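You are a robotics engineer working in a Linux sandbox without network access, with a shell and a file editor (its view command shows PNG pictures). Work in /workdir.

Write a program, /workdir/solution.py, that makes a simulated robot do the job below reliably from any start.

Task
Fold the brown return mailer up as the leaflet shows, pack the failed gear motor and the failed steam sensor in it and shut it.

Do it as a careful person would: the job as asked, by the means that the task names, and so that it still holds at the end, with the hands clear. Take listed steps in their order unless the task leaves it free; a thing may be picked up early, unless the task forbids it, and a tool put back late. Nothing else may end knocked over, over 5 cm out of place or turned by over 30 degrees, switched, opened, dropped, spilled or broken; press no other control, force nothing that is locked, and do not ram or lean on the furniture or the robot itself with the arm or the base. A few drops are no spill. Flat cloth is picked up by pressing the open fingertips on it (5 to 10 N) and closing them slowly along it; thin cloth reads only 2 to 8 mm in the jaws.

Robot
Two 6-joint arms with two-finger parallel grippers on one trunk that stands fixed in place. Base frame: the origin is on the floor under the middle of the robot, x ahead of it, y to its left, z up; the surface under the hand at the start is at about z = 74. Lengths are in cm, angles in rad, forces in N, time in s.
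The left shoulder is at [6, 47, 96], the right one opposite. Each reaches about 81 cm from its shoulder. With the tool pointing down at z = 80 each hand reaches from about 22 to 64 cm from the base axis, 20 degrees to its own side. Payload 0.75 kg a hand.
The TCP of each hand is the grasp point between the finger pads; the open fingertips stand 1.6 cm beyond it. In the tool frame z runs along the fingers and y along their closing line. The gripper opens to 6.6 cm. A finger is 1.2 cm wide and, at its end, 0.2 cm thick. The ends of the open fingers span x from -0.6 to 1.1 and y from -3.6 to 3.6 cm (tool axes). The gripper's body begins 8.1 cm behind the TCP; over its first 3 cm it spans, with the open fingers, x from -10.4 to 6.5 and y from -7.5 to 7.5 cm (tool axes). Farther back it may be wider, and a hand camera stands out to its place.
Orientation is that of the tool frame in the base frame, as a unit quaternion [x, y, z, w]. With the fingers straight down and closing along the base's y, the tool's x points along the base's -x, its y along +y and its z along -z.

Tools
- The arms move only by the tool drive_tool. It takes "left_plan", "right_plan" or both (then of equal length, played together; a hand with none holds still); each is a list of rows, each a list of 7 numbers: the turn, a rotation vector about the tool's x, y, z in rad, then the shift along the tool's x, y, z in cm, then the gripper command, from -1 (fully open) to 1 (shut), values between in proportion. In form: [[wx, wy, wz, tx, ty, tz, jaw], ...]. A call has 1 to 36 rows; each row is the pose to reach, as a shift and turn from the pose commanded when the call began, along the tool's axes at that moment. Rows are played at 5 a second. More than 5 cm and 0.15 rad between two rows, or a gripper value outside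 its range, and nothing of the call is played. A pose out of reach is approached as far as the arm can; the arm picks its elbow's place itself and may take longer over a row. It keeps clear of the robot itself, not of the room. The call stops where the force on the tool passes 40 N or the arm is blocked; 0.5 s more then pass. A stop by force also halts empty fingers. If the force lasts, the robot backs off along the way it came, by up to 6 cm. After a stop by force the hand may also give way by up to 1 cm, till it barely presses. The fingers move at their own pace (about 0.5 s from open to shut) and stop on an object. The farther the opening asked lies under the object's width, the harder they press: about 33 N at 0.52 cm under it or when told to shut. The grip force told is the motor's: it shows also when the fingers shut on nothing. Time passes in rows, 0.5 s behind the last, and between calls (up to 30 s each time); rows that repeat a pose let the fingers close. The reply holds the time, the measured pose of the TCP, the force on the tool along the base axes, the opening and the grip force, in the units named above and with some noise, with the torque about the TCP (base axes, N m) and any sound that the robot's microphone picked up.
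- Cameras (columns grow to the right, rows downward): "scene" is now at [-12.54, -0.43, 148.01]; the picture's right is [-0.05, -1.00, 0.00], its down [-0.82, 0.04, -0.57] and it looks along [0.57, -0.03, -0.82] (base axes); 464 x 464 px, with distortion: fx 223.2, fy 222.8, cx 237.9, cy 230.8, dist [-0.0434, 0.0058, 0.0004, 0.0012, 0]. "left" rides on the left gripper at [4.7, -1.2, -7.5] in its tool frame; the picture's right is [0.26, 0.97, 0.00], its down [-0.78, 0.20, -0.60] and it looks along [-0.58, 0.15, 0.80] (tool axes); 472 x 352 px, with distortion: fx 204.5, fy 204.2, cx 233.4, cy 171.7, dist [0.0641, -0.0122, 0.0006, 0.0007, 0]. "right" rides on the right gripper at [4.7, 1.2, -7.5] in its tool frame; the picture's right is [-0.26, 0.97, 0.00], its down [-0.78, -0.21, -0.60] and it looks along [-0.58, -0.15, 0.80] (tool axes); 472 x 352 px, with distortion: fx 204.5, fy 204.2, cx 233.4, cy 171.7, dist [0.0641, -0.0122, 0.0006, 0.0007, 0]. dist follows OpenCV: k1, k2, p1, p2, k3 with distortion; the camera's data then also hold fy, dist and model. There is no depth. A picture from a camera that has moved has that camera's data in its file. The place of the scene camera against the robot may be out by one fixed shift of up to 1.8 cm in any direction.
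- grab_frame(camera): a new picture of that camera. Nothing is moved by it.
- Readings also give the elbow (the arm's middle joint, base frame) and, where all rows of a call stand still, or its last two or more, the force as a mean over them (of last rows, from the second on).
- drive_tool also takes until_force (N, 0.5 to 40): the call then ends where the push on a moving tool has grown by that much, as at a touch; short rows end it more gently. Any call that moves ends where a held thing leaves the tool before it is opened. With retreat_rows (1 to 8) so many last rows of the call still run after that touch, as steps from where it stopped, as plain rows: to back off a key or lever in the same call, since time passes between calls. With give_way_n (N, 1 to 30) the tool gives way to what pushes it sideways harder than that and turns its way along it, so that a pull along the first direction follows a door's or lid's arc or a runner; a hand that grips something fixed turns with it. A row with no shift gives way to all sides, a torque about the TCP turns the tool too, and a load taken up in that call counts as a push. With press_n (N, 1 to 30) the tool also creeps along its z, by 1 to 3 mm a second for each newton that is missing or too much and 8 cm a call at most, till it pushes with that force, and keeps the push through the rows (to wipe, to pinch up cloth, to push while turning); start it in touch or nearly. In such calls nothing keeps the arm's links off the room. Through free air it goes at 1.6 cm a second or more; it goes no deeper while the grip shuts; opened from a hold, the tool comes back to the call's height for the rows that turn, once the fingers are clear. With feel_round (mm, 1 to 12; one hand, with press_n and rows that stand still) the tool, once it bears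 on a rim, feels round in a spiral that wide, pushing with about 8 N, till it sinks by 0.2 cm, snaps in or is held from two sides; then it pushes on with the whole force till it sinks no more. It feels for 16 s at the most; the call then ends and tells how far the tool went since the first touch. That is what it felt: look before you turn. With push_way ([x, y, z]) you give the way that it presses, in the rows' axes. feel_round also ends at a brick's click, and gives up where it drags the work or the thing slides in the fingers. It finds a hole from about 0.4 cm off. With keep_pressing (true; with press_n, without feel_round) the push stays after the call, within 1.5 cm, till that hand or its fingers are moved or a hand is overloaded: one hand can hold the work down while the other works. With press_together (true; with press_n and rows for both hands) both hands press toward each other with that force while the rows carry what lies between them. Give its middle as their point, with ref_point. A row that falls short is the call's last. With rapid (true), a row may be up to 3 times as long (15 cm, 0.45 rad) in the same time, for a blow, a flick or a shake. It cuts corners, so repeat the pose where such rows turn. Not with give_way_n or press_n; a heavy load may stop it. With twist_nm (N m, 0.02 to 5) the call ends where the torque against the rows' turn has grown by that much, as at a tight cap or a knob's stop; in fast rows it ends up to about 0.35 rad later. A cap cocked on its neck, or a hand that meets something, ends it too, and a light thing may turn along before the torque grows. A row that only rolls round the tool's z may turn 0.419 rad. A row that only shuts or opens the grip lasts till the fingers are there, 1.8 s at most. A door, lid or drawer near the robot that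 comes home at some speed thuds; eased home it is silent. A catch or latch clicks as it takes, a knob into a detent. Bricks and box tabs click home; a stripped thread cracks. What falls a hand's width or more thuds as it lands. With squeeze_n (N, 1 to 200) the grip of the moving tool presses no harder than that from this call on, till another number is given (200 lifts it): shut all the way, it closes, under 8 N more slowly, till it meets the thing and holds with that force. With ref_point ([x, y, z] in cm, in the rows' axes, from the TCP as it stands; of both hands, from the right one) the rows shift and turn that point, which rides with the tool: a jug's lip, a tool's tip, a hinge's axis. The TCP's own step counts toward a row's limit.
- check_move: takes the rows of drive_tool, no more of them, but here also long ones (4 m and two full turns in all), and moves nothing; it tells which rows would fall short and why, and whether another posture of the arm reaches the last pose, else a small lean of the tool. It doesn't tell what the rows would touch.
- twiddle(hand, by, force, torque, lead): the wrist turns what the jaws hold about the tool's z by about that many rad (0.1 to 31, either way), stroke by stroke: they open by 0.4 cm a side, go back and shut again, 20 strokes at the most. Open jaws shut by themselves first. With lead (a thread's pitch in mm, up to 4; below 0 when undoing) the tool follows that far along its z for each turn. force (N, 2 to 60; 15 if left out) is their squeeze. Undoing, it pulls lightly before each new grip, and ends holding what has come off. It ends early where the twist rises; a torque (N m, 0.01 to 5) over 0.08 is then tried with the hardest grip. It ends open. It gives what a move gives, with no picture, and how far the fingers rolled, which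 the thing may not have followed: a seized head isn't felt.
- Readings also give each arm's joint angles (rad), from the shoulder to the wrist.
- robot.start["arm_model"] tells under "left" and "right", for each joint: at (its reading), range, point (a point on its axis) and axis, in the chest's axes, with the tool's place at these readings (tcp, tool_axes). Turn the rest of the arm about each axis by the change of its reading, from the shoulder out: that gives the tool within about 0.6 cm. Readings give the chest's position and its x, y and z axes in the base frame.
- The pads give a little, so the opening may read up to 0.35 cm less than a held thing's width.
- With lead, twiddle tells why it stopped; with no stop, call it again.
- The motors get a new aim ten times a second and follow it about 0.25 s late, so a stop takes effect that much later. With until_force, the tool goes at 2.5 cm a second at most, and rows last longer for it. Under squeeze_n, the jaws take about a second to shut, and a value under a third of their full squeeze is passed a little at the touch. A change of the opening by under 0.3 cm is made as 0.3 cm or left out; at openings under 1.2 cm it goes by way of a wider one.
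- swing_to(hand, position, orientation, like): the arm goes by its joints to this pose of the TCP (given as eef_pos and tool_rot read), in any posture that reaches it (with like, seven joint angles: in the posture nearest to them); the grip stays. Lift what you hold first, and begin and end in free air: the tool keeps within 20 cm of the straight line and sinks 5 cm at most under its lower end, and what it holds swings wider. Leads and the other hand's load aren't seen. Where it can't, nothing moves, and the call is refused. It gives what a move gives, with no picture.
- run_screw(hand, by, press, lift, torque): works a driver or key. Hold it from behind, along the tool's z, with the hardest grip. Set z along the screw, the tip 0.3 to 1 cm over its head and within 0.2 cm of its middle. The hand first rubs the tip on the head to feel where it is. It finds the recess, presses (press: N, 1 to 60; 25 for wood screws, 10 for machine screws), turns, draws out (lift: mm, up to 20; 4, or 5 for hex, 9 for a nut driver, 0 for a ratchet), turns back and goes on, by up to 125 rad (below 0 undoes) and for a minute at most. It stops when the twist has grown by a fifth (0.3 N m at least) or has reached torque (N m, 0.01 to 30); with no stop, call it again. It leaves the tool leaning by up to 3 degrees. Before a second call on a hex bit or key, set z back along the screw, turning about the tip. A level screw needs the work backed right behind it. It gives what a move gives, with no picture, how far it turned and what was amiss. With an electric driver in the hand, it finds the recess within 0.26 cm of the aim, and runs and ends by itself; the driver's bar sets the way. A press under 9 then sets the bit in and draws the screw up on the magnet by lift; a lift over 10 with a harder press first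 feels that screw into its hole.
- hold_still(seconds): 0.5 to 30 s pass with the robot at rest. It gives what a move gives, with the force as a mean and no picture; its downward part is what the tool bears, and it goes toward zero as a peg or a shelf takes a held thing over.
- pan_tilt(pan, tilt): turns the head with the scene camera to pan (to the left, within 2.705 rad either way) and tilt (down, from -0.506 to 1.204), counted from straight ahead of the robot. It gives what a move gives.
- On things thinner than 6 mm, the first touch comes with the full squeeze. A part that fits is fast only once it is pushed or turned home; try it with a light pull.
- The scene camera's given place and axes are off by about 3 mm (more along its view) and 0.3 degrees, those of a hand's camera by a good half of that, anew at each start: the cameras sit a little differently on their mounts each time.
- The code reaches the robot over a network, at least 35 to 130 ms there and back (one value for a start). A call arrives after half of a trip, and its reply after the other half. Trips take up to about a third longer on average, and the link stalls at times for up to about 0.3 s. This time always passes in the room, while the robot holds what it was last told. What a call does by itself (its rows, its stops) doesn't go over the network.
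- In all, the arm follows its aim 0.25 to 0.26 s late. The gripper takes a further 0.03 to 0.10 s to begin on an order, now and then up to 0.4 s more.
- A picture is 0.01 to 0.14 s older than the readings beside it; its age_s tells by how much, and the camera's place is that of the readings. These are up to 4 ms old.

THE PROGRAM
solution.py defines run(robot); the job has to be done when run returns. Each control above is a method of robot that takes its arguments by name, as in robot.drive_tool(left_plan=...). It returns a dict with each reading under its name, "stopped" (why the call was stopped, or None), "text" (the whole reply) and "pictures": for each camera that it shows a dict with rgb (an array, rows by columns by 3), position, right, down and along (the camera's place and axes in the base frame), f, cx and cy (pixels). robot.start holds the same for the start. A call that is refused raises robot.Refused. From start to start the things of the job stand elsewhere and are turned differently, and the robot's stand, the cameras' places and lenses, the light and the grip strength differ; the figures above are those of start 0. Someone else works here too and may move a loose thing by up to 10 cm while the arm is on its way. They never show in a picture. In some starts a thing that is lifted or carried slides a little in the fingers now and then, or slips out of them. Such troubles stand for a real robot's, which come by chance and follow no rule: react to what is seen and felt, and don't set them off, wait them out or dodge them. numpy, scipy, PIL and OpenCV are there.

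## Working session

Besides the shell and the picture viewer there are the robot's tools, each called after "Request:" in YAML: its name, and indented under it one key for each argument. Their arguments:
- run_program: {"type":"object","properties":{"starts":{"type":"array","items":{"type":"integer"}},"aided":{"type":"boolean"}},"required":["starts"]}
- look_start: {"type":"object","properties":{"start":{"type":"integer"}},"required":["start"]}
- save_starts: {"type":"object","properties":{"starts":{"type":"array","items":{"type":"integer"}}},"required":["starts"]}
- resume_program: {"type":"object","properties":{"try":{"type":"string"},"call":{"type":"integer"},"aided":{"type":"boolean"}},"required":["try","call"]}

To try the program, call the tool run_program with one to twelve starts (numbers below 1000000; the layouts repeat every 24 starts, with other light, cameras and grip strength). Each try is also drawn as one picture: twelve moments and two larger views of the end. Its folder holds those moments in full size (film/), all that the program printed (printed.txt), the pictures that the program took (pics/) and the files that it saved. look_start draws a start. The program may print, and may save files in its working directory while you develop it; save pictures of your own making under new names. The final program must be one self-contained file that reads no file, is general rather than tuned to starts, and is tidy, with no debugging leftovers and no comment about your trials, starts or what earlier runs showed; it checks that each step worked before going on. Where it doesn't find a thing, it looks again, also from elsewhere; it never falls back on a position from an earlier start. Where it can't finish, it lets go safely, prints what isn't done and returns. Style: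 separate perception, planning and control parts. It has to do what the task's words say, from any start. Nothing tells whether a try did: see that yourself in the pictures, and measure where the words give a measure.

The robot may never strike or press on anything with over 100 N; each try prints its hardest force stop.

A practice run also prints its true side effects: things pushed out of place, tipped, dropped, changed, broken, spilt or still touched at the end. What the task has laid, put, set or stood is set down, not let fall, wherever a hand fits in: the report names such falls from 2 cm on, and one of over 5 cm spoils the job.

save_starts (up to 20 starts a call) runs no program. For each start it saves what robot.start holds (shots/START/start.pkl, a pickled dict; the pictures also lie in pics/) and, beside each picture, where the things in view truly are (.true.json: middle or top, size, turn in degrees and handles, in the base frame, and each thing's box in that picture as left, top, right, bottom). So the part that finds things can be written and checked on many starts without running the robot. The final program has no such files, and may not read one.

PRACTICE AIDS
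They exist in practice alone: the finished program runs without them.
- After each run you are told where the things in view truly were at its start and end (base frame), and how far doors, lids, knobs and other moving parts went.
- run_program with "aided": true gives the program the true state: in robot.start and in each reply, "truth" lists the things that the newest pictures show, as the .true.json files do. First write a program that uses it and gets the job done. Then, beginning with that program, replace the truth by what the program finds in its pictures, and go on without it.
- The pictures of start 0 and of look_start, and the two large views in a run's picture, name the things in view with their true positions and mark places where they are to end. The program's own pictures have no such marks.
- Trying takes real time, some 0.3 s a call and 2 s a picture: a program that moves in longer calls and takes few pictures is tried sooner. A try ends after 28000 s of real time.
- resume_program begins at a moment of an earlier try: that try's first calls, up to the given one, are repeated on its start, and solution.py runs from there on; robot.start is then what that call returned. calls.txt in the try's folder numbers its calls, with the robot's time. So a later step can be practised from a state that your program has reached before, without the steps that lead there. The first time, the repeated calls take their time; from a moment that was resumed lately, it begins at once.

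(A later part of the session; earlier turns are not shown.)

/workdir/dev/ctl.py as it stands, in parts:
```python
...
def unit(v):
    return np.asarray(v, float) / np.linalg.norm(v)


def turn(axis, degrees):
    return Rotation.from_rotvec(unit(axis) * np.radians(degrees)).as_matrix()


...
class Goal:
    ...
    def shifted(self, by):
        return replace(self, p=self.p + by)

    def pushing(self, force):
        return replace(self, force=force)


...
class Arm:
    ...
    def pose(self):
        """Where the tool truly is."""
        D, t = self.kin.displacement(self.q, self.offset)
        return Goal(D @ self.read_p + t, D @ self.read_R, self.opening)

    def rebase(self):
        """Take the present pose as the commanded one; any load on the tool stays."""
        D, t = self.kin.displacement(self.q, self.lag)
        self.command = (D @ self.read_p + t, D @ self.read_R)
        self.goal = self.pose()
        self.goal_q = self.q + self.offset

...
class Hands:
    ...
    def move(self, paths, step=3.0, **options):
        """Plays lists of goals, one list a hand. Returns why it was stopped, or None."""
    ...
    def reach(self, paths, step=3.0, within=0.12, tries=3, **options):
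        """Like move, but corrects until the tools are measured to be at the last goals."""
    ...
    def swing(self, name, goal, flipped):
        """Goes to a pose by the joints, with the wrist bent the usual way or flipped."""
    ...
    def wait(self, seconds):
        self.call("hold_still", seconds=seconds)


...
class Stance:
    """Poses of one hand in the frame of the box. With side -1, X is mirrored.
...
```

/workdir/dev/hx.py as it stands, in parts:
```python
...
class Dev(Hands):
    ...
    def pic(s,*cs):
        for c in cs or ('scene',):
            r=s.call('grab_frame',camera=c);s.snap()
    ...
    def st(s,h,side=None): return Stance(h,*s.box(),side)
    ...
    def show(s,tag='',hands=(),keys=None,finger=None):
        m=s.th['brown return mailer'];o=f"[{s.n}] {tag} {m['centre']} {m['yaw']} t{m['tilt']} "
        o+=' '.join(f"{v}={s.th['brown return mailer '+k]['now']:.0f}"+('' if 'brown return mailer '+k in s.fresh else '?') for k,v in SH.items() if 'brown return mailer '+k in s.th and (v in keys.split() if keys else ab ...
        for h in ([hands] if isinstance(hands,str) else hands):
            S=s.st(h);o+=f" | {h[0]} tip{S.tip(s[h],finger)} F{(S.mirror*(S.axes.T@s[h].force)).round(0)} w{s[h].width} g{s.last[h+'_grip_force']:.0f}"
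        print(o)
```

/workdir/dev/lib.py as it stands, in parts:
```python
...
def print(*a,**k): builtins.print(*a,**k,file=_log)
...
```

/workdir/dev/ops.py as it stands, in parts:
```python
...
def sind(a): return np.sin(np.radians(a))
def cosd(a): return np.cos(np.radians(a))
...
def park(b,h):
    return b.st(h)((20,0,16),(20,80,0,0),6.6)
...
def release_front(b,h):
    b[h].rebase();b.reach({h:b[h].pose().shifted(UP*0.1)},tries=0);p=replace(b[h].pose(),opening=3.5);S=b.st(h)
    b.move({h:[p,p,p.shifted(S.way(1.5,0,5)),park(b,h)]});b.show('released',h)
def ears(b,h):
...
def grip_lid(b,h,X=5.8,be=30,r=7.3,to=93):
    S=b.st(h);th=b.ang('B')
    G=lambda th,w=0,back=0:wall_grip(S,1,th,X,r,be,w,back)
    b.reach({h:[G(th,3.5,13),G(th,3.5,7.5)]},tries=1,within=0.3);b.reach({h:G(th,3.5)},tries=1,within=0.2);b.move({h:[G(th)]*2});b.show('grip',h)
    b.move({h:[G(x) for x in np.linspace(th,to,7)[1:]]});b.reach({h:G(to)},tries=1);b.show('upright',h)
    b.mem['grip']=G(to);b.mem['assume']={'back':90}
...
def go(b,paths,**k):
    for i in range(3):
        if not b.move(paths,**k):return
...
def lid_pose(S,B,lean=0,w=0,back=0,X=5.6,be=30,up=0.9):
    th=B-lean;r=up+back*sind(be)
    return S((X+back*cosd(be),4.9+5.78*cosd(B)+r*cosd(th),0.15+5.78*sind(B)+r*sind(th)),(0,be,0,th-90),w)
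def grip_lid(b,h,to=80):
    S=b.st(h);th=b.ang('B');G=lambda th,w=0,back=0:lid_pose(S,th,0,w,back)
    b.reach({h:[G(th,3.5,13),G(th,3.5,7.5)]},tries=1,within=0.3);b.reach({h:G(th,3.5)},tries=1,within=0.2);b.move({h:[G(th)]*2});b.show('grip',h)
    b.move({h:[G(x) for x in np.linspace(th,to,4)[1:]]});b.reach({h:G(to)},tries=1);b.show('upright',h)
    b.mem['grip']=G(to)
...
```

```bash
cd /workdir; cat dev/lib.py | sed -n 1,200p | cut -c1-200 | grep -n -A22 "def hand_pts"; cat dev/clr.py; cat dev/srch.py; cat dev/ik.py; grep -n "^SH" -A3 dev/lib.py; python -c "
import json
for t in json.load(open('shots/23/pics/'+sorted(__import__('os').listdir('shots/23/pics'))[-1].replace('.true.json','')+'.true.json'))['things']:
    if 'mailer ' not in t['name'] or 'inside' in t['name']: print(t)
"; ls shots/23/pics
```

```text
59:def hand_pts(jaw):
60-    w=(1-jaw)*3.3/2;f=FING+[0,w,0];return np.vstack([f,f*[1,-1,1],BODY])
61-class Bot:
62-    def __init__(s,robot,cmd=None):
63-        s.r=robot;s.last=robot.start;s.n=0
64-        s.cmd={h:s.pose(h) for h in('left','right')} if cmd is None else cmd
65-        s.jaw={h:(1.0 if s.last[h+'_gripper_width']<0.2 else 1-s.last[h+'_gripper_width']/3.3) for h in('left','right')}
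66-        s.jaw={h:float(np.clip(v,-1,1)) for h,v in s.jaw.items()}
67-        s.th={};s.rec=[];s.note(s.last);s.hist=[]
68-        am=robot.start.get('arm_model') or pickle.load(open('/workdir/shots/23/start.pkl','rb'))['arm_model']
69-        s.K={h:Kin(am[h]) for h in s.cmd};s.des={};s.q={};s.lag={}
70-        for h in s.K: s.sync(h)
71-    def pose(s,h): return np.array(s.last[h+'_eef_pos']),Rot.from_quat(s.last[h+'_tool_rot']).as_matrix()
72-    def note(s,r):
73-        s.fresh={}
74-        for t in r.get('truth') or []:
75-            s.fresh[t['name']]=s.th[t['name']]=t
76-    def call(s,name,**k):
77-        r=getattr(s.r,name)(**k);s.n+=1;s.note(r)
78-        if 'left_eef_pos' in r:s.last=r
79-        ex=[l for l in r['text'].split('\n') if not l.startswith(('time','left_','right_','chest','head pan','left joints','right joints','taken','stops so far'))]
80-        if ex:print('  !!',s.n,ex)
81-        s.rec.append((name,k,{a:v for a,v in r.items() if a not in('pictures','text')}))
from hx import *
from model import *
import cv2
def _pp():
    o={}
    for n,(_,_,_,ol) in PANELS.items():
        ol=np.array(ol,'f');g=np.array([(x,y) for x in np.arange(ol[:,0].min(),ol[:,0].max(),0.5) for y in np.arange(ol[:,1].min(),ol[:,1].max(),0.5) if cv2.pointPolygonTest(ol,(float(x),float(y)),False)>=0])
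        e=np.vstack([np.linspace(a,b,int(np.linalg.norm(b-a)/0.3)+2) for a,b in zip(ol,np.roll(ol,1,0))]);g=np.vstack([g,e]);o[n]=np.c_[g,np.full(len(g),MID)]
    return o
PP=_pp()
BOX=[((-2.3,2.5),(-7.7,7.7),(-10.2,-7.5)),((4,6.5),(-2,2),(-9.3,-7)),((-10.8,-6),(-2.2,2.2),(-14,-9.8)),((-6,2),(-2,2),(-14,-10)),((-2.8,2.8),(-2.8,2.8),(-23,-14))]
def sdf(P,w):
    """P in tool frame -> distances to fingers, body"""
    body=np.min([np.linalg.norm(np.maximum(np.abs(P-np.mean(B,1))-np.diff(B,axis=1)[:,0]/2,0),axis=1)+np.minimum((np.abs(P-np.mean(B,1))-np.diff(B,axis=1)[:,0]/2).max(1),0) for B in map(np.array,BOX)],0)
    d=1.6-P[:,2];y=np.abs(P[:,1])-w/2;dd=np.clip(d,0,6.3)
    f=np.max([-d,d-9.2,(np.abs(P[:,0]-0.2)-0.78-0.35*dd)*0.94,0.07*dd-y,(y-0.2-0.42*dd)*0.92],0)
    return f,body
def gap(g,S,angles,skip=()):
    fr=panel_frames(angles);out=[]
    for n,P in PP.items():
        if n in skip: continue
        R,t=fr[n];Q=((P@R.T+t)@S.axes.T+S.origin-g.p)@g.R;f,b=sdf(Q,g.opening);out+=[(f.min()-0.15,n+'/f'),(b.min()-0.15,n+'/B')]
    return sorted(out)
def gaps(g,S,angles,lim=1.0,skip=('floor',)): return ' '.join(f'{n}:{d:.1f}' for d,n in gap(g,S,angles,skip) if d<lim)
def pts(g): return g.p+hand_pts(jaw_command(g.opening))@g.R.T
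def hh(a,b):
    f,bd=sdf((pts(a)-b.p)@b.R,b.opening);f2,bd2=sdf((pts(b)-a.p)@a.R,a.opening);return round(min(f.min(),bd.min(),f2.min(),bd2.min()),1)
def low(g): P=pts(g);return round(P[HAND_BODY0:,2].min()-74,1)
def plat(g): P=pts(g);return round(np.linalg.norm(np.maximum(P[:,[0,2]]-[17,83],0),axis=1).min(),1)
from ik import *
from clr import *
def ear_pt(sg,th,e,a,s,d):
    up=vec(0,sg*cosd(th),sind(th));n=vec(0,-sg*sind(th),cosd(th));X=vec(1,0,0)
    return vec(8,sg*4.9,0.15)+a*(cosd(e)*X+sind(e)*n)+s*up-d*(cosd(e)*n-sind(e)*X)
def ikm(h,goals,flipped=False,q=None):
    """smallest margin (deg) to joint limits / singularity along the goals"""
    try: q=K[h].posture(goals[0],flipped) if q is None else q
    except Trouble: return -99,None
    m=99;Q=[];cur=goals[0]
    for g in goals:
        for k in (1,2,3):
            x=between(cur,g,k/3);q,e=K[h].solve(x.p,x.R,q)
            if e>0.3: return -50,None
            m=min(m,np.degrees(np.minimum(q-K[h].range[:,0],K[h].range[:,1]-q).min()),abs(np.degrees(q[4]))-5)
        cur=g;Q.append(np.degrees(q).round())
    return m,Q
from ops import *
m=pickle.load(open('/workdir/shots/23/start.pkl','rb'))['arm_model']
K={h:Kinematics(m[h],vec(0,0,96)) for h in SIDE}
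def free(h):
    k=copy.deepcopy(K[h]);k.range[3]=k.range[5]=(-9,9);k.range[4]=(-3,3);return k
KF={h:free(h) for h in SIDE}
def scan(h,goals,tag=''):
    q=vec(-0.75*SIDE[h]*(-1 if 0 else 1)*-1,0.3,1.4,0,1.4,-0.75*SIDE[h]*-1) if 0 else vec(-0.78*SIDE[h]*-1,0.3,1.4,0,1.4,0.78*SIDE[h])
    q=vec(0.76,0.3,1.4,0,1.4,0.76);p,R,_=KF[h].chain(q);cur=Goal(p,R,0);out=[]
    for g in goals:
        for k in range(1,11):
            x=between(cur,g,k/10);q,e=KF[h].solve(x.p,x.R,q)
        cur=g;out.append(f"{np.degrees(q).round().astype(int)}"+(f'!{e:.0f}' if e>0.5 else ''))
    print(tag,h,' '.join(out))
def ST(h,x=36,y=0,yaw=-90): return Stance(h,vec(x,y,74),turn(UP,yaw))
49:SH={'front wall':'F','back wall':'B','lid':'L','tuck flap':'T','left front ear':'lfe','right front ear':'rfe','left back ear':'lbe','right back ear':'rbe',
50- 'left outer wall':'lo','left wall top':'lt','left inner wall':'li','right outer wall':'ro','right wall top':'rt','right inner wall':'ri','left lid wing':'lw','right lid wing':'rw'}
51-KP=A(60,240,210,30,100,15);LAG=A(1.5,11,7.5,2,4,1)*1e-3
52-DRY=False;PLAT_X=17.8;PLAT_Z=84
{'name': 'brown return mailer', 'centre': [35.1, -1.9, 74.1], 'size': [16.6, 9.8, 0.3], 'yaw': -82.0, 'tilt': 0, 'foot_top_z': [74.0, 74.3], 'box': [223, 159, 272, 187]}
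{'name': 'failed gear motor', 'centre': [39.5, 29.3, 74.9], 'size': [4.9, 4.9, 1.9], 'yaw': -104.0, 'tilt': 0, 'foot_top_z': [74.0, 75.9], 'box': [154, 153, 169, 166]}
{'name': 'brown return mailer inside', 'top': [35.5, -1.9, 74.3], 'size': [12.2, 7.1], 'yaw': -82.0}
{'name': 'failed steam sensor', 'centre': [30.6, -28.9, 74.9], 'size': [5.4, 2.8, 1.8], 'yaw': -89.0, 'tilt': 0, 'foot_top_z': [74.0, 75.8], 'box': [316, 180, 333, 190]}
000_left.json
000_left.png
000_left.true.json
000_right.json
000_right.png
000_right.true.json
000_scene.json
000_scene.png
000_scene.true.json
```

```bash
cd /workdir; cat >> dev/ops.py <<'E'
# ---- packing and lid
def leave_wall(b,h):
    b[h].rebase();p=replace(b[h].pose(),opening=2.2);S=b.st(h)
    go(b,{h:[p,p]});b.move({h:[p.shifted(-6*p.R[:,2]),park(b,h)]});b.show('free',h)
def release_lid(b,h):
    S=b.st(h);b[h].rebase();t=S.tip(b[h]);b.reach({h:lid_pose(S,88,0,up=1.0)},tries=0);b.show('unloaded',h)
    b[h].rebase();p=replace(b[h].pose(),opening=2.5)
    b.move({h:[p,p,p.shifted(-8*p.R[:,2]+UP*2),park(b,h)]});b.show('released',h)
def pack(b,h,name,X,width):
    t=b.th[name];c=vec(*t['centre'][:2],74);S=b.st(h);att=(90,76,180,0)
    put=lambda z,w=0:S((X,0.2,z),att,w)
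    yaw=0 if 'motor' in name else (t['yaw']-b.th['brown return mailer']['yaw']-90+90)%180-90
    P=Stance(h,c,turn(UP,yaw)@S.axes);take=lambda z,w=6.6:P((0,0,z),att,w)
    b.swing(h,take(14),False);b.show('swung',h)
    b.reach({h:take(4)},tries=1);b.reach({h:take(0.55)},tries=1);b.move({h:[take(0.55,0)]*2});b.show('grip',h)
    b.move({h:[take(9.5,0),put(9.5)]});b.reach({h:put(9)},tries=1);b.reach({h:put(2.0)},tries=1);b.show('in',h)
    b.move({h:put(0.8)},step=0.4);b.show('down',h)
    b.move({h:[put(0.85,width+0.6)]*2});b.move({h:[put(10,width+0.6),S((22,0,14),att,width+0.6)]});b.show('out',h);print(b.th[name])
    b.swing(h,park(b,h),False)
def lid_pt(X,u,n,phi=0,B=88):
    return vec(X,4.9+5.78*cosd(B),0.15+5.78*sind(B))+u*vec(0,-sind(phi),cosd(phi))+n*vec(0,-cosd(phi),-sind(phi))
def wing(b,h,u=3.8,a=3.0):
    S=b.st(h);att=(0,25,0,0);fr=(0,-1,0)
    pt=lambda e,d:lid_pt(7.2+a*cosd(e)+d*sind(e),u,a*sind(e)-d*cosd(e))
    G=lambda e,d=0.3,w=6.6:S(pt(e,d),att,w,fr)
    b.reach({h:[G(0,2.5).shifted(S.way(6,0,3)),G(0,2.0)]},tries=1,within=0.3);b.show('wing',h,finger=fr)
    for a0,a1 in((0,45),(45,90),(90,125)):
        b.move({h:[G(e,np.interp(e,(0,40),(0.9,0.25)),np.interp(e,(90,125),(6.6,4.5))).pushing((0.5+e/35)*unit(G(e+1).p-G(e).p)) for e in np.linspace(a0,a1,5)[1:]]},step=0.7);b.show(f'wing {a1}',h,finger=fr)
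    W=lambda w:S(lid_pt(7.2-a*0.9,u,w/2-0.15),att,w)
    b.move({h:[W(2.4)]*2},step=0.5);b.show('pinch',h)
    b.move({h:[W(1.3)]*2},step=0.5);b.show('pinch',h)
    b.move({h:[replace(W(1.0),opening=0)]*2},squeeze_n=15);b.show('pinch',h)
    b.mem['grip']=replace(W(1.0),opening=0);b.mem['W']=(u,a)
def unwing(b,h):
    b[h].rebase();p=b[h].pose();S=b.st(h);O=lambda w:replace(p,opening=w).shifted(S.way(0,-(w-b[h].width)/2+0.6,0))
    b.move({h:[O(3),O(5).shifted(S.way(1.5,0,0)),O(5.5).shifted(S.way(7,0,2)),park(b,h)]},step=1.5,squeeze_n=200);b.show('unwing',h)
def flap_pt(phi,th,d,off,X=0):
    return lid_pt(X,9.5+d*cosd(th)+off*sind(th),d*sind(th)-off*cosd(th),phi)
def straddle(S,phi,th,d=3.0,bank=0,X=0,gap=0.15):
    f=flap_pt(phi,th,d,0.15,X)
    # the rear tip lies on the lid's back, square to the fingers from the front tip
    c=vec(0,cosd(bank),sind(bank));n=vec(0,-cosd(phi),-sind(phi));w=((f-lid_pt(X,0,-gap,phi))@n)/-(c@n)
    return S(f+c*w/2,(0,90,0,bank),w)
def flap(b,h,d=3.0):
    S=b.st(h);fr=(0,-1,0);att=(0,90,0,-8)
    G=lambda e,off=0.25,w=6.6:S(flap_pt(0,e,d,off),att,w,fr)
    b.reach({h:[G(0,3).shifted(S.way(10,0,6)),G(0,3).shifted(UP*4),G(0,2.5)]},tries=1,within=0.3);b.show('flap',h,finger=fr)
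    for a0,a1 in((0,45),(45,90),(90,125)):
        b.move({h:[G(e,np.interp(e,(0,40),(1.2,0.2)),np.interp(e,(90,125),(6.6,4.2))).pushing((0.5+e/25)*unit(G(e+1).p-G(e).p)) for e in np.linspace(a0,a1,5)[1:]]},step=0.7);b.show(f'flap {a1}',h,finger=fr)
    b.move({h:[straddle(S,0,137,d,-12)]*2},step=0.5);b.show('straddle',h,finger=fr)
def shut(b,h,d=3.0):
    S=b.st(h);fr=(0,-1,0)
    for phi,th in((15,135),(30,132),(45,128),(57,122),(65,116),(72,110)):
        go(b,{h:straddle(S,phi,th,d,phi-(180-th)/2+10).pushing(DN*4)},step=0.5);b.show(f'shut {phi}',h,finger=fr)
E
cat > solution.py <<'E'
import sys; sys.path.insert(0,'/workdir/dev')
from ops import *
def run(robot):
    b=Dev(robot,23);b.mem['assume']={}
    leave_wall(b,R_);release_lid(b,L);b.pic('scene');b.show('two sides')
    if hx.DRY:b.mem['assume']={'lid':0}
    pack(b,L,'failed gear motor',2.0,4.9);pack(b,R_,'failed steam sensor',3.1,2.8);b.pic('scene');b.show('packed')
    grip_lid(b,L,88);b.move({L:b.mem['grip'].pushing(DN*8)})
    wing(b,R_);b.move({R_:b.mem['grip'].pushing(DN*8)});release_lid(b,L)
    wing(b,L);unwing(b,L);b.pic('scene');b.show('wings')
    flap(b,L);unwing(b,R_);b.pic('scene');shut(b,L);b.pic('scene')
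E
tail -5 runs/061_start23/calls.txt; dev/pre 061 238
```

```text
236 360.0 s grab_frame
237 360.1 s grab_frame
238 361.4 s drive_tool
239 361.5 s grab_frame
240 361.6 s grab_frame
   watch 239 right: front/f:-0.7@1.0
   watch 240 right: front/f:-0.3@0.2
   watch 241 left: left wing/f:-0.7@1.0 lid/f:-0.5@1.0 back/f:0.0@1.0 left top/f:0.2@1.0 left inner/f:0.2@1.0
   watch 242 left: left top/f:0.2@1.0 left inner/f:0.2@1.0 left wing/f:0.0@2.9
   swing left [ 41.   9. 108.   4.  55. -33.] [  32.    5.  119.  -12.   45. -142.] box [35. 19. 89.] [39. 29. 91.]
   watch 252 left: left top/f:0.0@2.0 left inner/f:0.0@2.0
{'name': 'failed gear motor', 'centre': [39.5, 29.3, 74.9], 'size': [4.9, 4.9, 1.9], 'yaw': -104.0, 'tilt': 0, 'foot_top_z': [74.0, 75.9]}
   swing left [  47.    8.  115.  -15.   48. -125.] [ 41.   9. 108.   4.  55. -33.] box [35. 19. 89.] [35. 21. 91.]
   swing right [ 39.   4. 114.   8.  54. -30.] [ 42.   5. 118.  -9.  68. -41.] box [ 30. -29.  89.] [ 34. -22.  92.]
   watch 263 right: right inner/f:-0.0@2.0 right top/f:-0.0@2.0
{'name': 'failed steam sensor', 'centre': [30.6, -28.9, 74.9], 'size': [5.4, 2.8, 1.8], 'yaw': -89.0, 'tilt': 0, 'foot_top_z': [74.0, 75.8]}
   swing right [  46.    4.  120.  -12.   49. -121.] [ 40.   4. 114.   8.  54. -29.] box [ 33. -23.  89.] [ 34. -21.  92.]
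   watch 268 left: left top/f:0.1@1.0 left inner/f:0.1@1.0
   watch 269 left: lid/f:-0.1@2.0 back/f:-0.1@2.0 left wing/f:-0.1@1.0 left top/f:0.1@2.0 left inner/f:0.1@2.0
   watch 270 left: lid/f:-0.2@3.0 left wing/f:-0.1@3.0 back/f:-0.1@1.0 left top/f:0.1@3.0 left inner/f:0.1@3.0
   watch 271 left: lid/f:-0.2@1.0 left wing/f:-0.1@1.0 back/f:-0.1@1.0 left top/f:0.1@1.0 left inner/f:0.1@1.0
   watch 272 left: lid/f:-0.2@1.0 left wing/f:-0.1@1.0 back/f:-0.1@1.0 left top/f:0.1@1.0 left inner/f:0.1@1.0
   watch 273 right: right wing/f:0.1@2.0
   watch 274 right: right wing/f:-0.5@0.5
   watch 277 right: lid/f:-0.2@1.0 right wing/f:-0.1@1.0
   watch 278 right: lid/f:-0.2@2.0 right wing/f:-0.1@1.0
   watch 279 right: lid/f:-0.6@1.0 right wing/f:-0.6@1.0
   watch 280 right: lid/f:-0.6@1.0 right wing/f:-0.6@1.0
   watch 281 left: left top/f:-0.5@0.5 left inner/f:-0.5@0.5 lid/f:-0.4@0.5 left wing/f:-0.4@0.5 back/f:-0.4@0.5
   watch 282 left: left top/f:0.2@1.0 left inner/f:0.2@1.0
   watch 283 left: left wing/f:0.2@2.0
   watch 284 left: left wing/f:-0.5@0.5
   watch 287 left: lid/f:-0.2@1.0 left wing/f:-0.1@1.0
   watch 288 left: lid/f:-0.2@1.0 left wing/f:-0.1@1.0
   watch 289 left: lid/f:-0.6@2.0 left wing/f:-0.6@1.0
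   watch 290 left: lid/f:-0.2@2.2 left wing/f:-0.2@3.0
Traceback (most recent call last):
  File "/workdir/dev/dry.py", line 62, in <module>
    runpy.run_path('/workdir/solution.py')['run'](f);print('time',f.r['time'])
    ~~~~~~~~~~~~~~~~~~~~~~~~~~~~~~~~~~~~~~~~~~~~~^^^
  File "/workdir/solution.py", line 11, in run
    flap(b,L);unwing(b,R_);b.pic('scene');shut(b,L);b.pic('scene')
    ~~~~^^^^^
  File "/workdir/dev/ops.py", line 291, in flap
    b.reach({h:[G(0,3).shifted(S.way(10,0,6)),G(0,3).shifted(UP*4),G(0,2.5)]},tries=1,within=0.3);b.show('flap',h,finger=fr)
    ~~~~~~~^^^^^^^^^^^^^^^^^^^^^^^^^^^^^^^^^^^^^^^^^^^^^^^^^^^^^^^^^^^^^^^^^^^^^^^^^^^^^^^^^^^^^^
  File "/workdir/dev/hx.py", line 52, in f
    try:r=getattr(Hands,name)(s,*a,**k)
          ~~~~~~~~~~~~~~~~~~~^^^^^^^^^^
  File "/workdir/dev/ctl.py", line 216, in reach
    stopped = self.move(paths, step, **options)
  File "/workdir/dev/hx.py", line 52, in f
    try:r=getattr(Hands,name)(s,*a,**k)
          ~~~~~~~~~~~~~~~~~~~^^^^^^^^^^
  File "/workdir/dev/ctl.py", line 196, in move
    rows[name] += [(*self[name].command_for(goal), goal.opening) for goal in goals]
                     ~~~~~~~~~~~~~~~~~~~~~~^^^^^^
  File "/workdir/dev/ctl.py", line 149, in command_for
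    raise Trouble(f"the {self.name} hand cannot reach {goal.p.round(1)}")
ctl.Trouble: the left hand cannot reach [46.4  8.7 99.6]
```

```bash
cd /workdir; sed -i 's/return S(f+c\*w\/2,(0,90,0,bank),w)/return S(f+c*w\/2,(0,60,0,bank),w)/; s/att=(0,90,0,-8)/att=(0,60,0,-4)/' dev/ops.py; dev/pre 061 238 | tail -22
```

```text
   watch 273 right: right wing/f:0.1@2.0
   watch 274 right: right wing/f:-0.5@0.5
   watch 277 right: lid/f:-0.2@1.0 right wing/f:-0.1@1.0
   watch 278 right: lid/f:-0.2@2.0 right wing/f:-0.1@1.0
   watch 279 right: lid/f:-0.6@1.0 right wing/f:-0.6@1.0
   watch 280 right: lid/f:-0.6@1.0 right wing/f:-0.6@1.0
   watch 281 left: left top/f:-0.5@0.5 left inner/f:-0.5@0.5 lid/f:-0.4@0.5 left wing/f:-0.4@0.5 back/f:-0.4@0.5
   watch 282 left: left top/f:0.2@1.0 left inner/f:0.2@1.0
   watch 283 left: left wing/f:0.2@2.0
   watch 284 left: left wing/f:-0.5@0.5
   watch 287 left: lid/f:-0.2@1.0 left wing/f:-0.1@1.0
   watch 288 left: lid/f:-0.2@1.0 left wing/f:-0.1@1.0
   watch 289 left: lid/f:-0.6@2.0 left wing/f:-0.6@1.0
   watch 290 left: lid/f:-0.2@2.2 left wing/f:-0.2@3.0
   watch 292 left: flap/f:0.1@3.0
   watch 293 left: flap/f:-0.7@0.5
   watch 296 left: lid/f:-0.3@1.0 flap/B:-0.2@1.0 flap/f:0.2@1.0
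   watch 297 right: lid/f:-0.5@1.5 right wing/f:-0.6@2.5
   watch 299 left: lid/f:-0.9@0.5 flap/f:-0.9@0.5 flap/B:-0.4@0.5
   watch 300 left: flap/B:-0.1@0.5
   watch 304 left: front/f:-0.4@1.0 PLAT:-0.2@1.0
time 466.2
```

```bash
cd /workdir; sed -i 's/phi-(180-th)\/2+10)/min(32,phi-(180-th)\/2+10))/' dev/ops.py; dev/pre 061 238 | tail -4
```

```text
   watch 299 left: lid/f:-0.9@0.5 flap/f:-0.9@0.5 flap/B:-0.4@0.5
   watch 300 left: flap/B:-0.1@0.5
   watch 304 left: front/f:-0.2@1.0
time 465.99999999999994
```

Request:
resume_program:
  try: "061_start23"
  call: 238
  aided: true

```text
start 23: the program ran to its end; ended at 480 s after 77 calls; force stops 0; side effects: wr box lid is still touched; picture: runs/062_start23/film.png
truly, at the start (base frame, cm): brown return mailer middle [35.1, -1.9, 74.1], turned -82.0 degrees; failed gear motor middle [39.5, 29.3, 74.9], turned -104.0 degrees; brown return mailer inside top [35.5, -1.9, 74.3], turned -82.0 degrees; failed steam sensor middle [30.6, -28.9, 74.9], turned -89.0 degrees; brown return mailer right inner wall middle [37.6, -19.4, 74.1], turned to -0.0 degrees (shut 90.0, open 0.0); brown return mailer right wall top middle [37.2, -16.2, 74.1], turned to -0.0 degrees (shut 90.0, open 0.0); brown return mailer right outer wall middle [36.7, -13.0, 74.1], turned to -0.0 degrees (shut 90.0, open 0.0); brown return mailer right front ear middle [29.0, -13.0, 74.1], turned to -0.0 degrees (shut 90.0, open 0.0); brown return mailer right back ear middle [44.1, -10.8, 74.1], turned to 0.0 degrees (shut 90.0, open 0.0); brown return mailer left inner wall middle [32.6, 15.5, 74.1], turned to -0.0 degrees (shut 90.0, open 0.0); brown return mailer left wall top middle [33.0, 12.4, 74.1],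 turned to -0.0 degrees (shut 90.0, open 0.0); brown return mailer left outer wall middle [33.5, 9.2, 74.1], turned to -0.0 degrees (shut 90.0, open 0.0); brown return mailer left front ear middle [26.1, 7.0, 74.1], turned to -0.0 degrees (shut 90.0, open 0.0); brown return mailer left back ear middle [41.2, 9.2, 74.1], turned to 0.0 degrees (shut 90.0, open 0.0); brown return mailer right lid wing middle [51.7, -8.9, 74.1], turned to 0.0 degrees (shut 90.0, open 0.0); brown return mailer front wall middle [27.4, -3.0, 74.1], turned to 0.0 degrees (shut 90.0, open 0.0)
truly, at the end (base frame, cm): brown return mailer lid middle [34.3, -0.8, 80.0], turned to 88.7 degrees (shut 90.0, open 0.0); brown return mailer tuck flap middle [27.0, -0.7, 80.1], turned to -0.3 degrees (shut 90.0, open 0.0); brown return mailer front wall middle [29.3, -0.8, 77.0], turned to 90.2 degrees (shut 90.0, open 0.0); brown return mailer left wall top middle [34.3, 7.2, 80.0], turned to 81.0 degrees (shut 90.0, open 0.0); brown return mailer left lid wing middle [34.4, 6.4, 77.9], turned to 88.9 degrees (shut 90.0, open 0.0); brown return mailer left inner wall middle [34.3, 6.8, 77.2], turned to 98.2 degrees (shut 90.0, open 0.0); brown return mailer back wall middle [39.1, -0.9, 77.1], turned to 90.6 degrees (shut 90.0, open 0.0); brown return mailer left outer wall middle [34.3, 7.5, 77.1], turned to 89.6 degrees (shut 90.0, open 0.0); brown return mailer right lid wing middle [34.2, -7.5, 78.0], turned to 103.3 degrees (shut 90.0, open 0.0); brown return mailer right wall top middle [34.1, -8.8, 80.0], turned to 80.2 degrees (shut 90.0, open 0.0); brown return mailer left back ear middle [37.0, 7.2, 76.9], turned to 89.4 degrees (shut 90.0, open 0.0); brown return mailer right inner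 wall middle [34.1, -8.4, 77.2], turned to 99.0 degrees (shut 90.0, open 0.0); brown return mailer right outer wall middle [34.1, -9.2, 77.1], turned to 89.6 degrees (shut 90.0, open 0.0); brown return mailer right back ear middle [36.9, -8.8, 76.9], turned to 89.4 degrees (shut 90.0, open 0.0); leaflet middle [75.8, 9.6, 87.3], turned -87.0 degrees
truly, parts that move: brown return mailer right inner wall turns from 90 (shut) to 0 (open) degrees: -0 at the start, -0 to 102.1 on the way, 99 at the end; brown return mailer right wall top turns from 90 (shut) to 0 (open) degrees: -0 at the start, -0 to 97.6 on the way, 80.2 at the end; brown return mailer right outer wall turns from 90 (shut) to 0 (open) degrees: -0 at the start, -0 to 90.3 on the way, 89.6 at the end; brown return mailer right front ear turns from 90 (shut) to 0 (open) degrees: -0 at the start, -0 to 89.8 on the way, 89.4 at the end; brown return mailer right back ear turns from 90 (shut) to 0 (open) degrees: 0 at the start, 0 to 89.8 on the way, 89.4 at the end; brown return mailer left inner wall turns from 90 (shut) to 0 (open) degrees: -0 at the start, -0 to 98.6 on the way, 98.2 at the end; brown return mailer left wall top turns from 90 (shut) to 0 (open) degrees: -0 at the start, -0 to 81 on the way, 81 at the end; brown return mailer left outer wall turns from 90 (shut) to 0 (open) degrees: -0 at the start, -0 to 89.6 on the way, 89.6 at the end
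```

```bash
cd /workdir; dev/lg | sed 's/ l[fb]e=[0-9]*?*//g; s/ r[fb]e=[0-9]*?*//g; s/ [lr][oti]=[0-9]*?*//g'
```

```text
/workdir/runs/062_start23
snap (361.4, (39.61, 6.06, 81.06), (32.58, -9.65, 77.08)) (361.4, (39.61, 6.06, 81.06), (32.56, -9.65, 77.07)) 238
[240] free [34.0, -0.9, 74.9] -91.0 t8 F=89 B=89 L=-2 | r tip[19.92 -0.01 15.77] F[-0.  0. -4.] w6.59 g0
[241] unloaded [34.1, -0.9, 74.3] -91.0 t2 F=89 B=89 | l tip[5.72 5.28 6.84] F[-2.  6. -2.] w0.18 g32
[242] released [34.1, -0.9, 74.1] -91.0 t0 F=89? B=89? | l tip[19.99 -0.16 15.97] F[ 1.  0. -4.] w6.59 g0
[243] two sides [34.1, -0.9, 74.1] -91.0 t0 F=89? B=89?
[244] swung [34.1, -0.9, 74.1] -91.0 t0 F=89 B=89? | l tip[30.29  4.59 13.12] F[-4.  6. -2.] w6.59 g0
[249] grip [34.1, -0.9, 74.1] -91.0 t0 F=89? B=89? | l tip[30.19  4.77  0.5 ] F[ 0. -1.  2.] w4.77 g33
[254] in [34.1, -0.9, 74.1] -91.0 t0 F=89 B=89 | l tip[1.96 0.17 1.93] F[ 9. -5.  1.] w4.77 g33
[255] down [34.1, -0.9, 74.1] -91.0 t0 F=89 B=89 | l tip[1.88 0.15 0.89] F[ 6. -3.  2.] w4.77 g33
[257] out [34.1, -0.9, 74.1] -91.0 t0 F=89? B=89? | l tip[21.68 -0.19 14.18] F[-5.  5. -1.] w5.48 g0
{'name': 'failed gear motor', 'centre': [34.4, 1.0, 75.2], 'size': [4.9, 4.9, 1.9], 'yaw': -104.0, 'tilt': 0, 'foot_top_z': [74.3, 76.2]}
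[259] swung [34.1, -0.9, 74.1] -91.0 t0 F=89? B=89? | r tip[27.93 -2.94 13.9 ] F[-0.  1.  2.] w6.59 g0
[263] grip [34.1, -0.9, 74.1] -91.0 t0 F=89? B=89? | r tip[28.04 -2.98  0.58] F[1. 0. 6.] w2.66 g33
[268] in [34.1, -0.9, 74.1] -91.0 t0 F=89 B=89 | r tip[3.15 0.25 1.97] F[-1.  0.  2.] w2.66 g33
[269] down [34.1, -0.9, 74.1] -91.0 t0 F=89 B=89 | r tip[3.21 0.26 0.91] F[ 1. -1.  8.] w2.66 g33
[271] out [34.1, -1.1, 74.1] -91.0 t0 F=89? B=89? | r tip[21.78 -0.2  13.91] F[-5.  5. -0.] w3.37 g0
{'name': 'failed steam sensor', 'centre': [34.2, -4.4, 75.2], 'size': [5.4, 2.8, 1.8], 'yaw': -1.0, 'tilt': 0, 'foot_top_z': [74.3, 76.1]}
[273] packed [34.1, -1.1, 74.1] -91.0 t0 F=89? B=89?
[277] grip [34.2, -1.1, 74.1] -91.0 t0 F=89 B=89 | l tip[5.47 5.03 6.83] F[ 3. -4.  1.] w0.18 g33
[280] upright [34.1, -1.0, 74.2] -91.0 t0 F=89 B=89 | l tip[5.41 5.12 6.81] F[-3.  5.  0.] w0.18 g33
[283] wing [34.1, -1.0, 74.1] -91.0 t0 F=89 B=90 L=-2 | r tip[10.2   7.16  9.58] F[-1.  0. -4.] w6.59 g0
[284] wing 45 [34.0, -0.9, 74.2] -92.0 t0 F=89? B=90 L=-2 rw=33 | r tip[9.85 3.7  9.55] F[-1.  8. -5.] w6.59 g0
[285] wing 90 [34.0, -0.9, 74.2] -92.0 t0 F=89? B=90 L=-2 rw=94 | r tip[7.16 2.1  9.78] F[ 5. -5.  2.] w6.59 g0
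[286] wing 125 [34.0, -0.9, 74.2] -92.0 t0 F=89? B=90 L=-2 rw=132 | r tip[5.61 2.99 9.88] F[ 5. -5.  4.] w4.51 g1
[287] pinch [34.2, -1.0, 74.2] -91.0 t0 F=89? B=90 L=-2 rw=146 | r tip[4.61 4.27 9.71] F[ 3. -2.  2.] w2.41 g0
[288] pinch [34.2, -0.9, 74.2] -91.0 t0 F=89? B=90 L=-2 rw=162 | r tip[4.56 4.49 9.67] F[ 4. -6.  3.] w1.18 g0
[289] pinch [34.1, -0.9, 74.2] -91.0 t0 F=89? B=90 L=-2 rw=172 | r tip[4.53 4.76 9.64] F[ 3. -6.  3.] w0.55 g31
[291] unloaded [34.1, -0.9, 74.1] -91.0 t0 F=89? B=90 L=-2 rw=172 | l tip[5.42 4.95 6.82] F[-6.  4.  5.] w0.18 g33
[292] released [34.1, -0.9, 74.2] -91.0 t0 F=89 B=90 rw=172 | l tip[20.59 -0.08 14.9 ] F[-0.  0. -5.] w6.59 g0
[293] wing [34.1, -0.9, 74.2] -91.0 t0 F=89? B=90 rw=172 | l tip[10.24  7.06  9.78] F[ 4. -5.  3.] w6.59 g0
[294] wing 45 [34.1, -0.9, 74.2] -91.0 t0 F=89? B=90 lw=39 rw=172 | l tip[9.74 3.36 9.49] F[ 1.  8. -5.] w6.55 g0
[295] wing 90 [34.1, -0.9, 74.2] -91.0 t0 F=89? B=90 lw=94 rw=172 | l tip[7.13 1.7  9.83] F[ 5. -4. -0.] w6.59 g0
[296] wing 125 [34.1, -0.9, 74.2] -91.0 t0 F=89? B=90 lw=128 rw=172 | l tip[5.42 2.57 9.99] F[ 6. -5.  3.] w4.51 g1
[297] pinch [34.3, -0.8, 74.2] -93.0 t0 F=89? B=90 lw=142 rw=172 | l tip[4.74 4.05 9.82] F[ 4. -3.  3.] w2.41 g1
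[298] pinch [34.2, -0.8, 74.2] -92.0 t0 F=89? B=90 lw=160 rw=172 | l tip[4.64 4.54 9.68] F[ 4. -7.  3.] w1.33 g0
[299] pinch [34.2, -0.8, 74.2] -92.0 t0 F=89? B=90 lw=172 rw=172 | l tip[4.63 4.7  9.67] F[ 4. -5.  2.] w0.55 g32
[300] unwing [34.2, -0.8, 74.2] -92.0 t0 F=90 B=90 lw=85 rw=172 | l tip[20.06 -0.11 15.94] F[ 3. -3. -2.] w6.59 g0
[301] wings [34.2, -0.8, 74.2] -92.0 t0 F=90 B=90 lw=85 rw=172
[302] flap [34.2, -0.8, 74.2] -92.0 t0 F=90 B=90 lw=85 rw=172 | l tip[-0.06  7.76 18.5 ] F[-7.  8.  1.] w6.59 g0
[303] flap 45 [34.2, -0.8, 74.3] -92.0 t2 F=90 B=90 L=11 T=15 lw=85 rw=172 | l tip[ 0.1  3.4 17.3] F[-7. 12.  3.] w6.55 g0
[304] flap 90 [34.3, -0.8, 74.3] -91.0 t2 F=90 B=90 L=16 T=12 lw=85 rw=172 | l tip[ 0.45  3.01 15.66] F[-1.  5.  6.] w6.55 g0
[305] flap 125 [34.3, -0.8, 74.1] -91.0 t0 F=90 B=90 L=13 T=10 lw=85 rw=172 | l tip[ 1.04  4.14 13.95] F[-2.  4.  6.] w4.14 g0
[306] straddle [34.3, -0.8, 74.1] -91.0 t0 F=90 B=91 L=10 T=6 lw=85 rw=172 | l tip[ 0.91  4.27 13.2 ] F[ 9. -4.  1.] w2.26 g0
[307] unwing [34.2, -0.8, 74.5] -91.0 t4 F=90? B=91 L=9 T=3 lw=85 rw=103 | r tip[20.42 -0.08 15.53] F[ 3. -4. -2.] w6.44 g0
[309] shut 15 [34.2, -0.8, 74.7] -91.0 t7 F=90 B=91 L=24 T=2 lw=85 rw=103 | l tip[ 0.45  1.62 12.04] F[-8.  8.  1.] w2.29 g0
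[310] shut 30 [34.2, -0.8, 74.8] -91.0 t8 F=90 B=91 L=47 T=2 lw=88 rw=103 | l tip[ 0.46 -0.28 10.7 ] F[-7.  7. -0.] w2.55 g0
[311] shut 45 [34.2, -0.8, 74.6] -91.0 t5 F=90 B=91 L=66 T=2 lw=88 rw=103 | l tip[ 0.65 -1.43  9.22] F[-5.  5. -1.] w2.55 g0
[312] shut 57 [34.2, -0.8, 74.1] -91.0 t0 F=90 B=91 L=82 T=2 lw=89 rw=103 | l tip[ 0.52 -2.68  7.53] F[1. 1. 3.] w3.07 g0
[313] shut 65 [34.2, -0.8, 74.1] -91.0 t0 F=90 B=91 L=88 T=2 lw=89 rw=103 | l tip[ 0.55 -2.99  6.7 ] F[ 2. -1.  8.] w3.44 g0
[314] shut 72 [34.2, -0.8, 74.1] -91.0 t0 F=90 B=91 L=89 lw=89 rw=103 | l tip[ 0.37 -2.82  6.69] F[10. -3. 20.] w3.81 g0
```

```bash
cd /workdir; cat >> dev/ops.py <<'E'
def wing(b,h,u=5.3,a=3.0):
    S=b.st(h);att=(0,14,0,0);fr=(0,-1,0)
    pt=lambda e,d:lid_pt(7.2+a*cosd(e)+d*sind(e),u,a*sind(e)-d*cosd(e))
    G=lambda e,d=0.3,w=6.6:S(pt(e,d),att,w,fr)
    b.reach({h:[G(0,2.5).shifted(S.way(6,0,3)),G(0,2.0)]},tries=1,within=0.3);b.show('wing',h,finger=fr)
    b.move({h:[G(e,np.interp(e,(0,40),(0.9,0.25)),np.interp(e,(90,125),(6.6,4.5))).pushing((0.5+e/35)*unit(G(e+1).p-G(e).p)) for e in np.linspace(10,125,12)]},step=0.7);b.show(f'wing',h,finger=fr)
    W=lambda w:S(lid_pt(7.2-a*0.9,u,w/2-0.15),att,w)
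    b.move({h:[W(2.4),W(1.3)]+[replace(W(0.8),opening=0)]*2},step=0.5);b.show('pinch',h)
    b.mem['grip']=replace(W(0.8),opening=0);b.mem['W']=(u,a)
def flap(b,h):
    S=b.st(h);fr=(0,-1,0);att=(0,60,0,-4);o=OTHER[h]
    def G(e,off=None):
        d=np.interp(e,(50,125),(3.9,3.2));phi=np.interp(e,(0,15,70,110),(0,6,6,0))
        return S(flap_pt(phi,e,d,np.interp(e,(0,40),(0.7,0.2)) if off is None else off),att,np.interp(e,(90,125),(6.6,4.2)),fr)
    b.reach({h:[G(0,3).shifted(S.way(10,0,6)),G(0,3).shifted(UP*4),G(0,2.0)]},tries=1,within=0.3);b.show('flap',h,finger=fr)
    for a0,a1 in((0,30),(30,60),(60,90),(90,125)):
        E=np.linspace(a0,a1,4)[1:]
        b.move({h:[G(e).pushing((1.5+e/25)*S.way(0,-cosd(e),-sind(e))) for e in E],o:[b.mem['grip'].pushing(DN*8+S.way(0,np.interp(e,(0,20,60,100,125),(0,3,4,0,-3)),0)) for e in E]},step=0.7);b.show(f'flap {a1}',(h,o),finger=fr)
    b.move({h:[straddle(S,0,137,3.2,-12)]*2,o:b.mem['grip'].pushing(DN*4)},step=0.5);b.show('straddle',h,finger=fr)
E
cat > solution.py <<'E'
import sys; sys.path.insert(0,'/workdir/dev')
from ops import *
def run(robot):
    b=Dev(robot,23);b.mem['assume']={}
    wing(b,R_);b.move({R_:b.mem['grip'].pushing(DN*8)});release_lid(b,L);g=b.mem['grip']
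    wing(b,L);b.wait(15);unwing(b,L);b.pic('scene');b.show('wings');b.mem['grip']=g
    flap(b,L);unwing(b,R_);b.pic('scene');shut(b,L,3.2);b.pic('scene')
E
sed -n 279,284p runs/062_start23/calls.txt;dev/pre 062 281
```

```text
279 421.0 s drive_tool
280 421.8 s drive_tool
281 422.6 s drive_tool
282 425.6 s drive_tool
283 426.6 s drive_tool
284 428.8 s drive_tool
   watch 283 right: right wing/f:-0.3@1.0
   watch 284 right: lid/f:-0.3@3.0 right wing/f:-0.2@3.0
   watch 285 right: lid/f:-0.3@1.0 right wing/f:-0.2@1.0
   watch 286 left: lid/f:-0.3@1.0 left wing/f:-0.2@1.0 back/f:0.0@1.0 left top/f:0.2@1.0 left inner/f:0.2@1.0
   watch 287 left: left top/f:0.3@1.0 left inner/f:0.3@1.0
   watch 289 left: left wing/f:-0.3@1.0
   watch 290 left: lid/f:-0.3@3.0 left wing/f:-0.2@3.0
   watch 292 left: lid/f:0.2@2.2 left wing/f:0.2@2.8
   watch 295 left: flap/f:-0.4@0.3
   watch 295 right: lid/f:-0.3@2.0 right wing/f:-0.2@2.0
   watch 296 right: lid/f:-0.3@2.0 right wing/f:-0.2@2.0
   watch 297 right: lid/f:-0.3@2.0 right wing/f:-0.2@2.0
   watch 298 right: lid/f:-0.3@2.0 right wing/f:-0.2@2.0
   watch 299 left: flap/B:-0.2@1.0 lid/f:-0.1@1.0
   watch 299 right: lid/f:-0.3@1.0 right wing/f:-0.2@1.0
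   watch 300 right: lid/f:-0.1@1.5 right wing/f:-0.2@3.0
   watch 302 left: lid/f:-0.6@0.5 flap/f:-1.0@1.0 flap/B:-0.5@0.5
   watch 303 left: flap/B:-0.3@0.5 flap/f:0.2@0.5
   watch 307 left: front/f:-0.3@1.0
time 470.3
```

Request:
resume_program:
  try: "062_start23"
  call: 281
  aided: true

```text
start 23: the program ran to its end; ended at 494 s after 29 calls; force stops 0; side effects: wr box lid is still touched; picture: runs/063_start23/film.png
truly, at the start (base frame, cm): brown return mailer middle [35.1, -1.9, 74.1], turned -82.0 degrees; failed gear motor middle [39.5, 29.3, 74.9], turned -104.0 degrees; brown return mailer inside top [35.5, -1.9, 74.3], turned -82.0 degrees; failed steam sensor middle [30.6, -28.9, 74.9], turned -89.0 degrees; brown return mailer right inner wall middle [37.6, -19.4, 74.1], turned to -0.0 degrees (shut 90.0, open 0.0); brown return mailer right wall top middle [37.2, -16.2, 74.1], turned to -0.0 degrees (shut 90.0, open 0.0); brown return mailer right outer wall middle [36.7, -13.0, 74.1], turned to -0.0 degrees (shut 90.0, open 0.0); brown return mailer right front ear middle [29.0, -13.0, 74.1], turned to -0.0 degrees (shut 90.0, open 0.0); brown return mailer right back ear middle [44.1, -10.8, 74.1], turned to 0.0 degrees (shut 90.0, open 0.0); brown return mailer left inner wall middle [32.6, 15.5, 74.1], turned to -0.0 degrees (shut 90.0, open 0.0); brown return mailer left wall top middle [33.0, 12.4, 74.1], turned to -0.0 degrees (shut 90.0, open 0.0); brown return mailer left outer wall middle [33.5, 9.2, 74.1], turned to -0.0 degrees (shut 90.0, open 0.0); brown return mailer left front ear middle [26.1, 7.0, 74.1], turned to -0.0 degrees (shut 90.0, open 0.0); brown return mailer left back ear middle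 [41.2, 9.2, 74.1], turned to 0.0 degrees (shut 90.0, open 0.0); brown return mailer right lid wing middle [51.7, -8.9, 74.1], turned to 0.0 degrees (shut 90.0, open 0.0); brown return mailer front wall middle [27.4, -3.0, 74.1], turned to 0.0 degrees (shut 90.0, open 0.0)
truly, at the end (base frame, cm): brown return mailer middle [36.9, -0.6, 74.1], turned -102.0 degrees; brown return mailer tuck flap middle [32.5, 0.3, 79.9], turned to 101.8 degrees (shut 90.0, open 0.0); brown return mailer lid middle [37.1, -0.7, 81.2], turned to 73.8 degrees (shut 90.0, open 0.0); brown return mailer front wall middle [32.1, 0.4, 77.0], turned to 89.3 degrees (shut 90.0, open 0.0); brown return mailer left lid wing middle [38.0, 6.0, 79.2], turned to 103.2 degrees (shut 90.0, open 0.0); brown return mailer left wall top middle [38.6, 7.2, 80.0], turned to 80.7 degrees (shut 90.0, open 0.0); brown return mailer right lid wing middle [35.2, -7.1, 79.2], turned to 103.3 degrees (shut 90.0, open 0.0); brown return mailer left inner wall middle [38.5, 6.8, 77.2], turned to 98.5 degrees (shut 90.0, open 0.0); brown return mailer right wall top middle [35.2, -8.5, 80.0], turned to 80.6 degrees (shut 90.0, open 0.0); brown return mailer left outer wall middle [38.7, 7.5, 77.1], turned to 89.6 degrees (shut 90.0, open 0.0); brown return mailer back wall middle [41.7, -1.6, 77.1], turned to 91.0 degrees (shut 90.0, open 0.0); brown return mailer right inner wall middle [35.3, -8.1, 77.2], turned to 98.6 degrees (shut 90.0, open 0.0); brown return mailer right outer wall middle [35.2, -8.8, 77.1], turned to 89.6 degrees (shut 90.0, open 0.0); brown return mailer left back ear middle [41.3, 6.6, 76.9], turned to 89.4 degrees (shut 90.0, open 0.0); brown return mailer right back ear middle [37.9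, -9.0, 76.9], turned to 89.4 degrees (shut 90.0, open 0.0); leaflet middle [75.8, 9.6, 87.3], turned -87.0 degrees
truly, parts that move: brown return mailer right inner wall turns from 90 (shut) to 0 (open) degrees: -0 at the start, -0 to 99.3 on the way, 98.6 at the end; brown return mailer right wall top turns from 90 (shut) to 0 (open) degrees: -0 at the start, -0 to 80.6 on the way, 80.6 at the end; brown return mailer right outer wall turns from 90 (shut) to 0 (open) degrees: -0 at the start, -0 to 89.6 on the way, 89.6 at the end; brown return mailer right front ear turns from 90 (shut) to 0 (open) degrees: -0 at the start, -0 to 89.4 on the way, 89.4 at the end; brown return mailer right back ear turns from 90 (shut) to 0 (open) degrees: 0 at the start, 0 to 89.4 on the way, 89.4 at the end; brown return mailer left inner wall turns from 90 (shut) to 0 (open) degrees: -0 at the start, -0 to 98.6 on the way, 98.5 at the end; brown return mailer left wall top turns from 90 (shut) to 0 (open) degrees: -0 at the start, -0 to 80.9 on the way, 80.7 at the end; brown return mailer left outer wall turns from 90 (shut) to 0 (open) degrees: -0 at the start, -0 to 89.6 on the way, 89.6 at the end
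```

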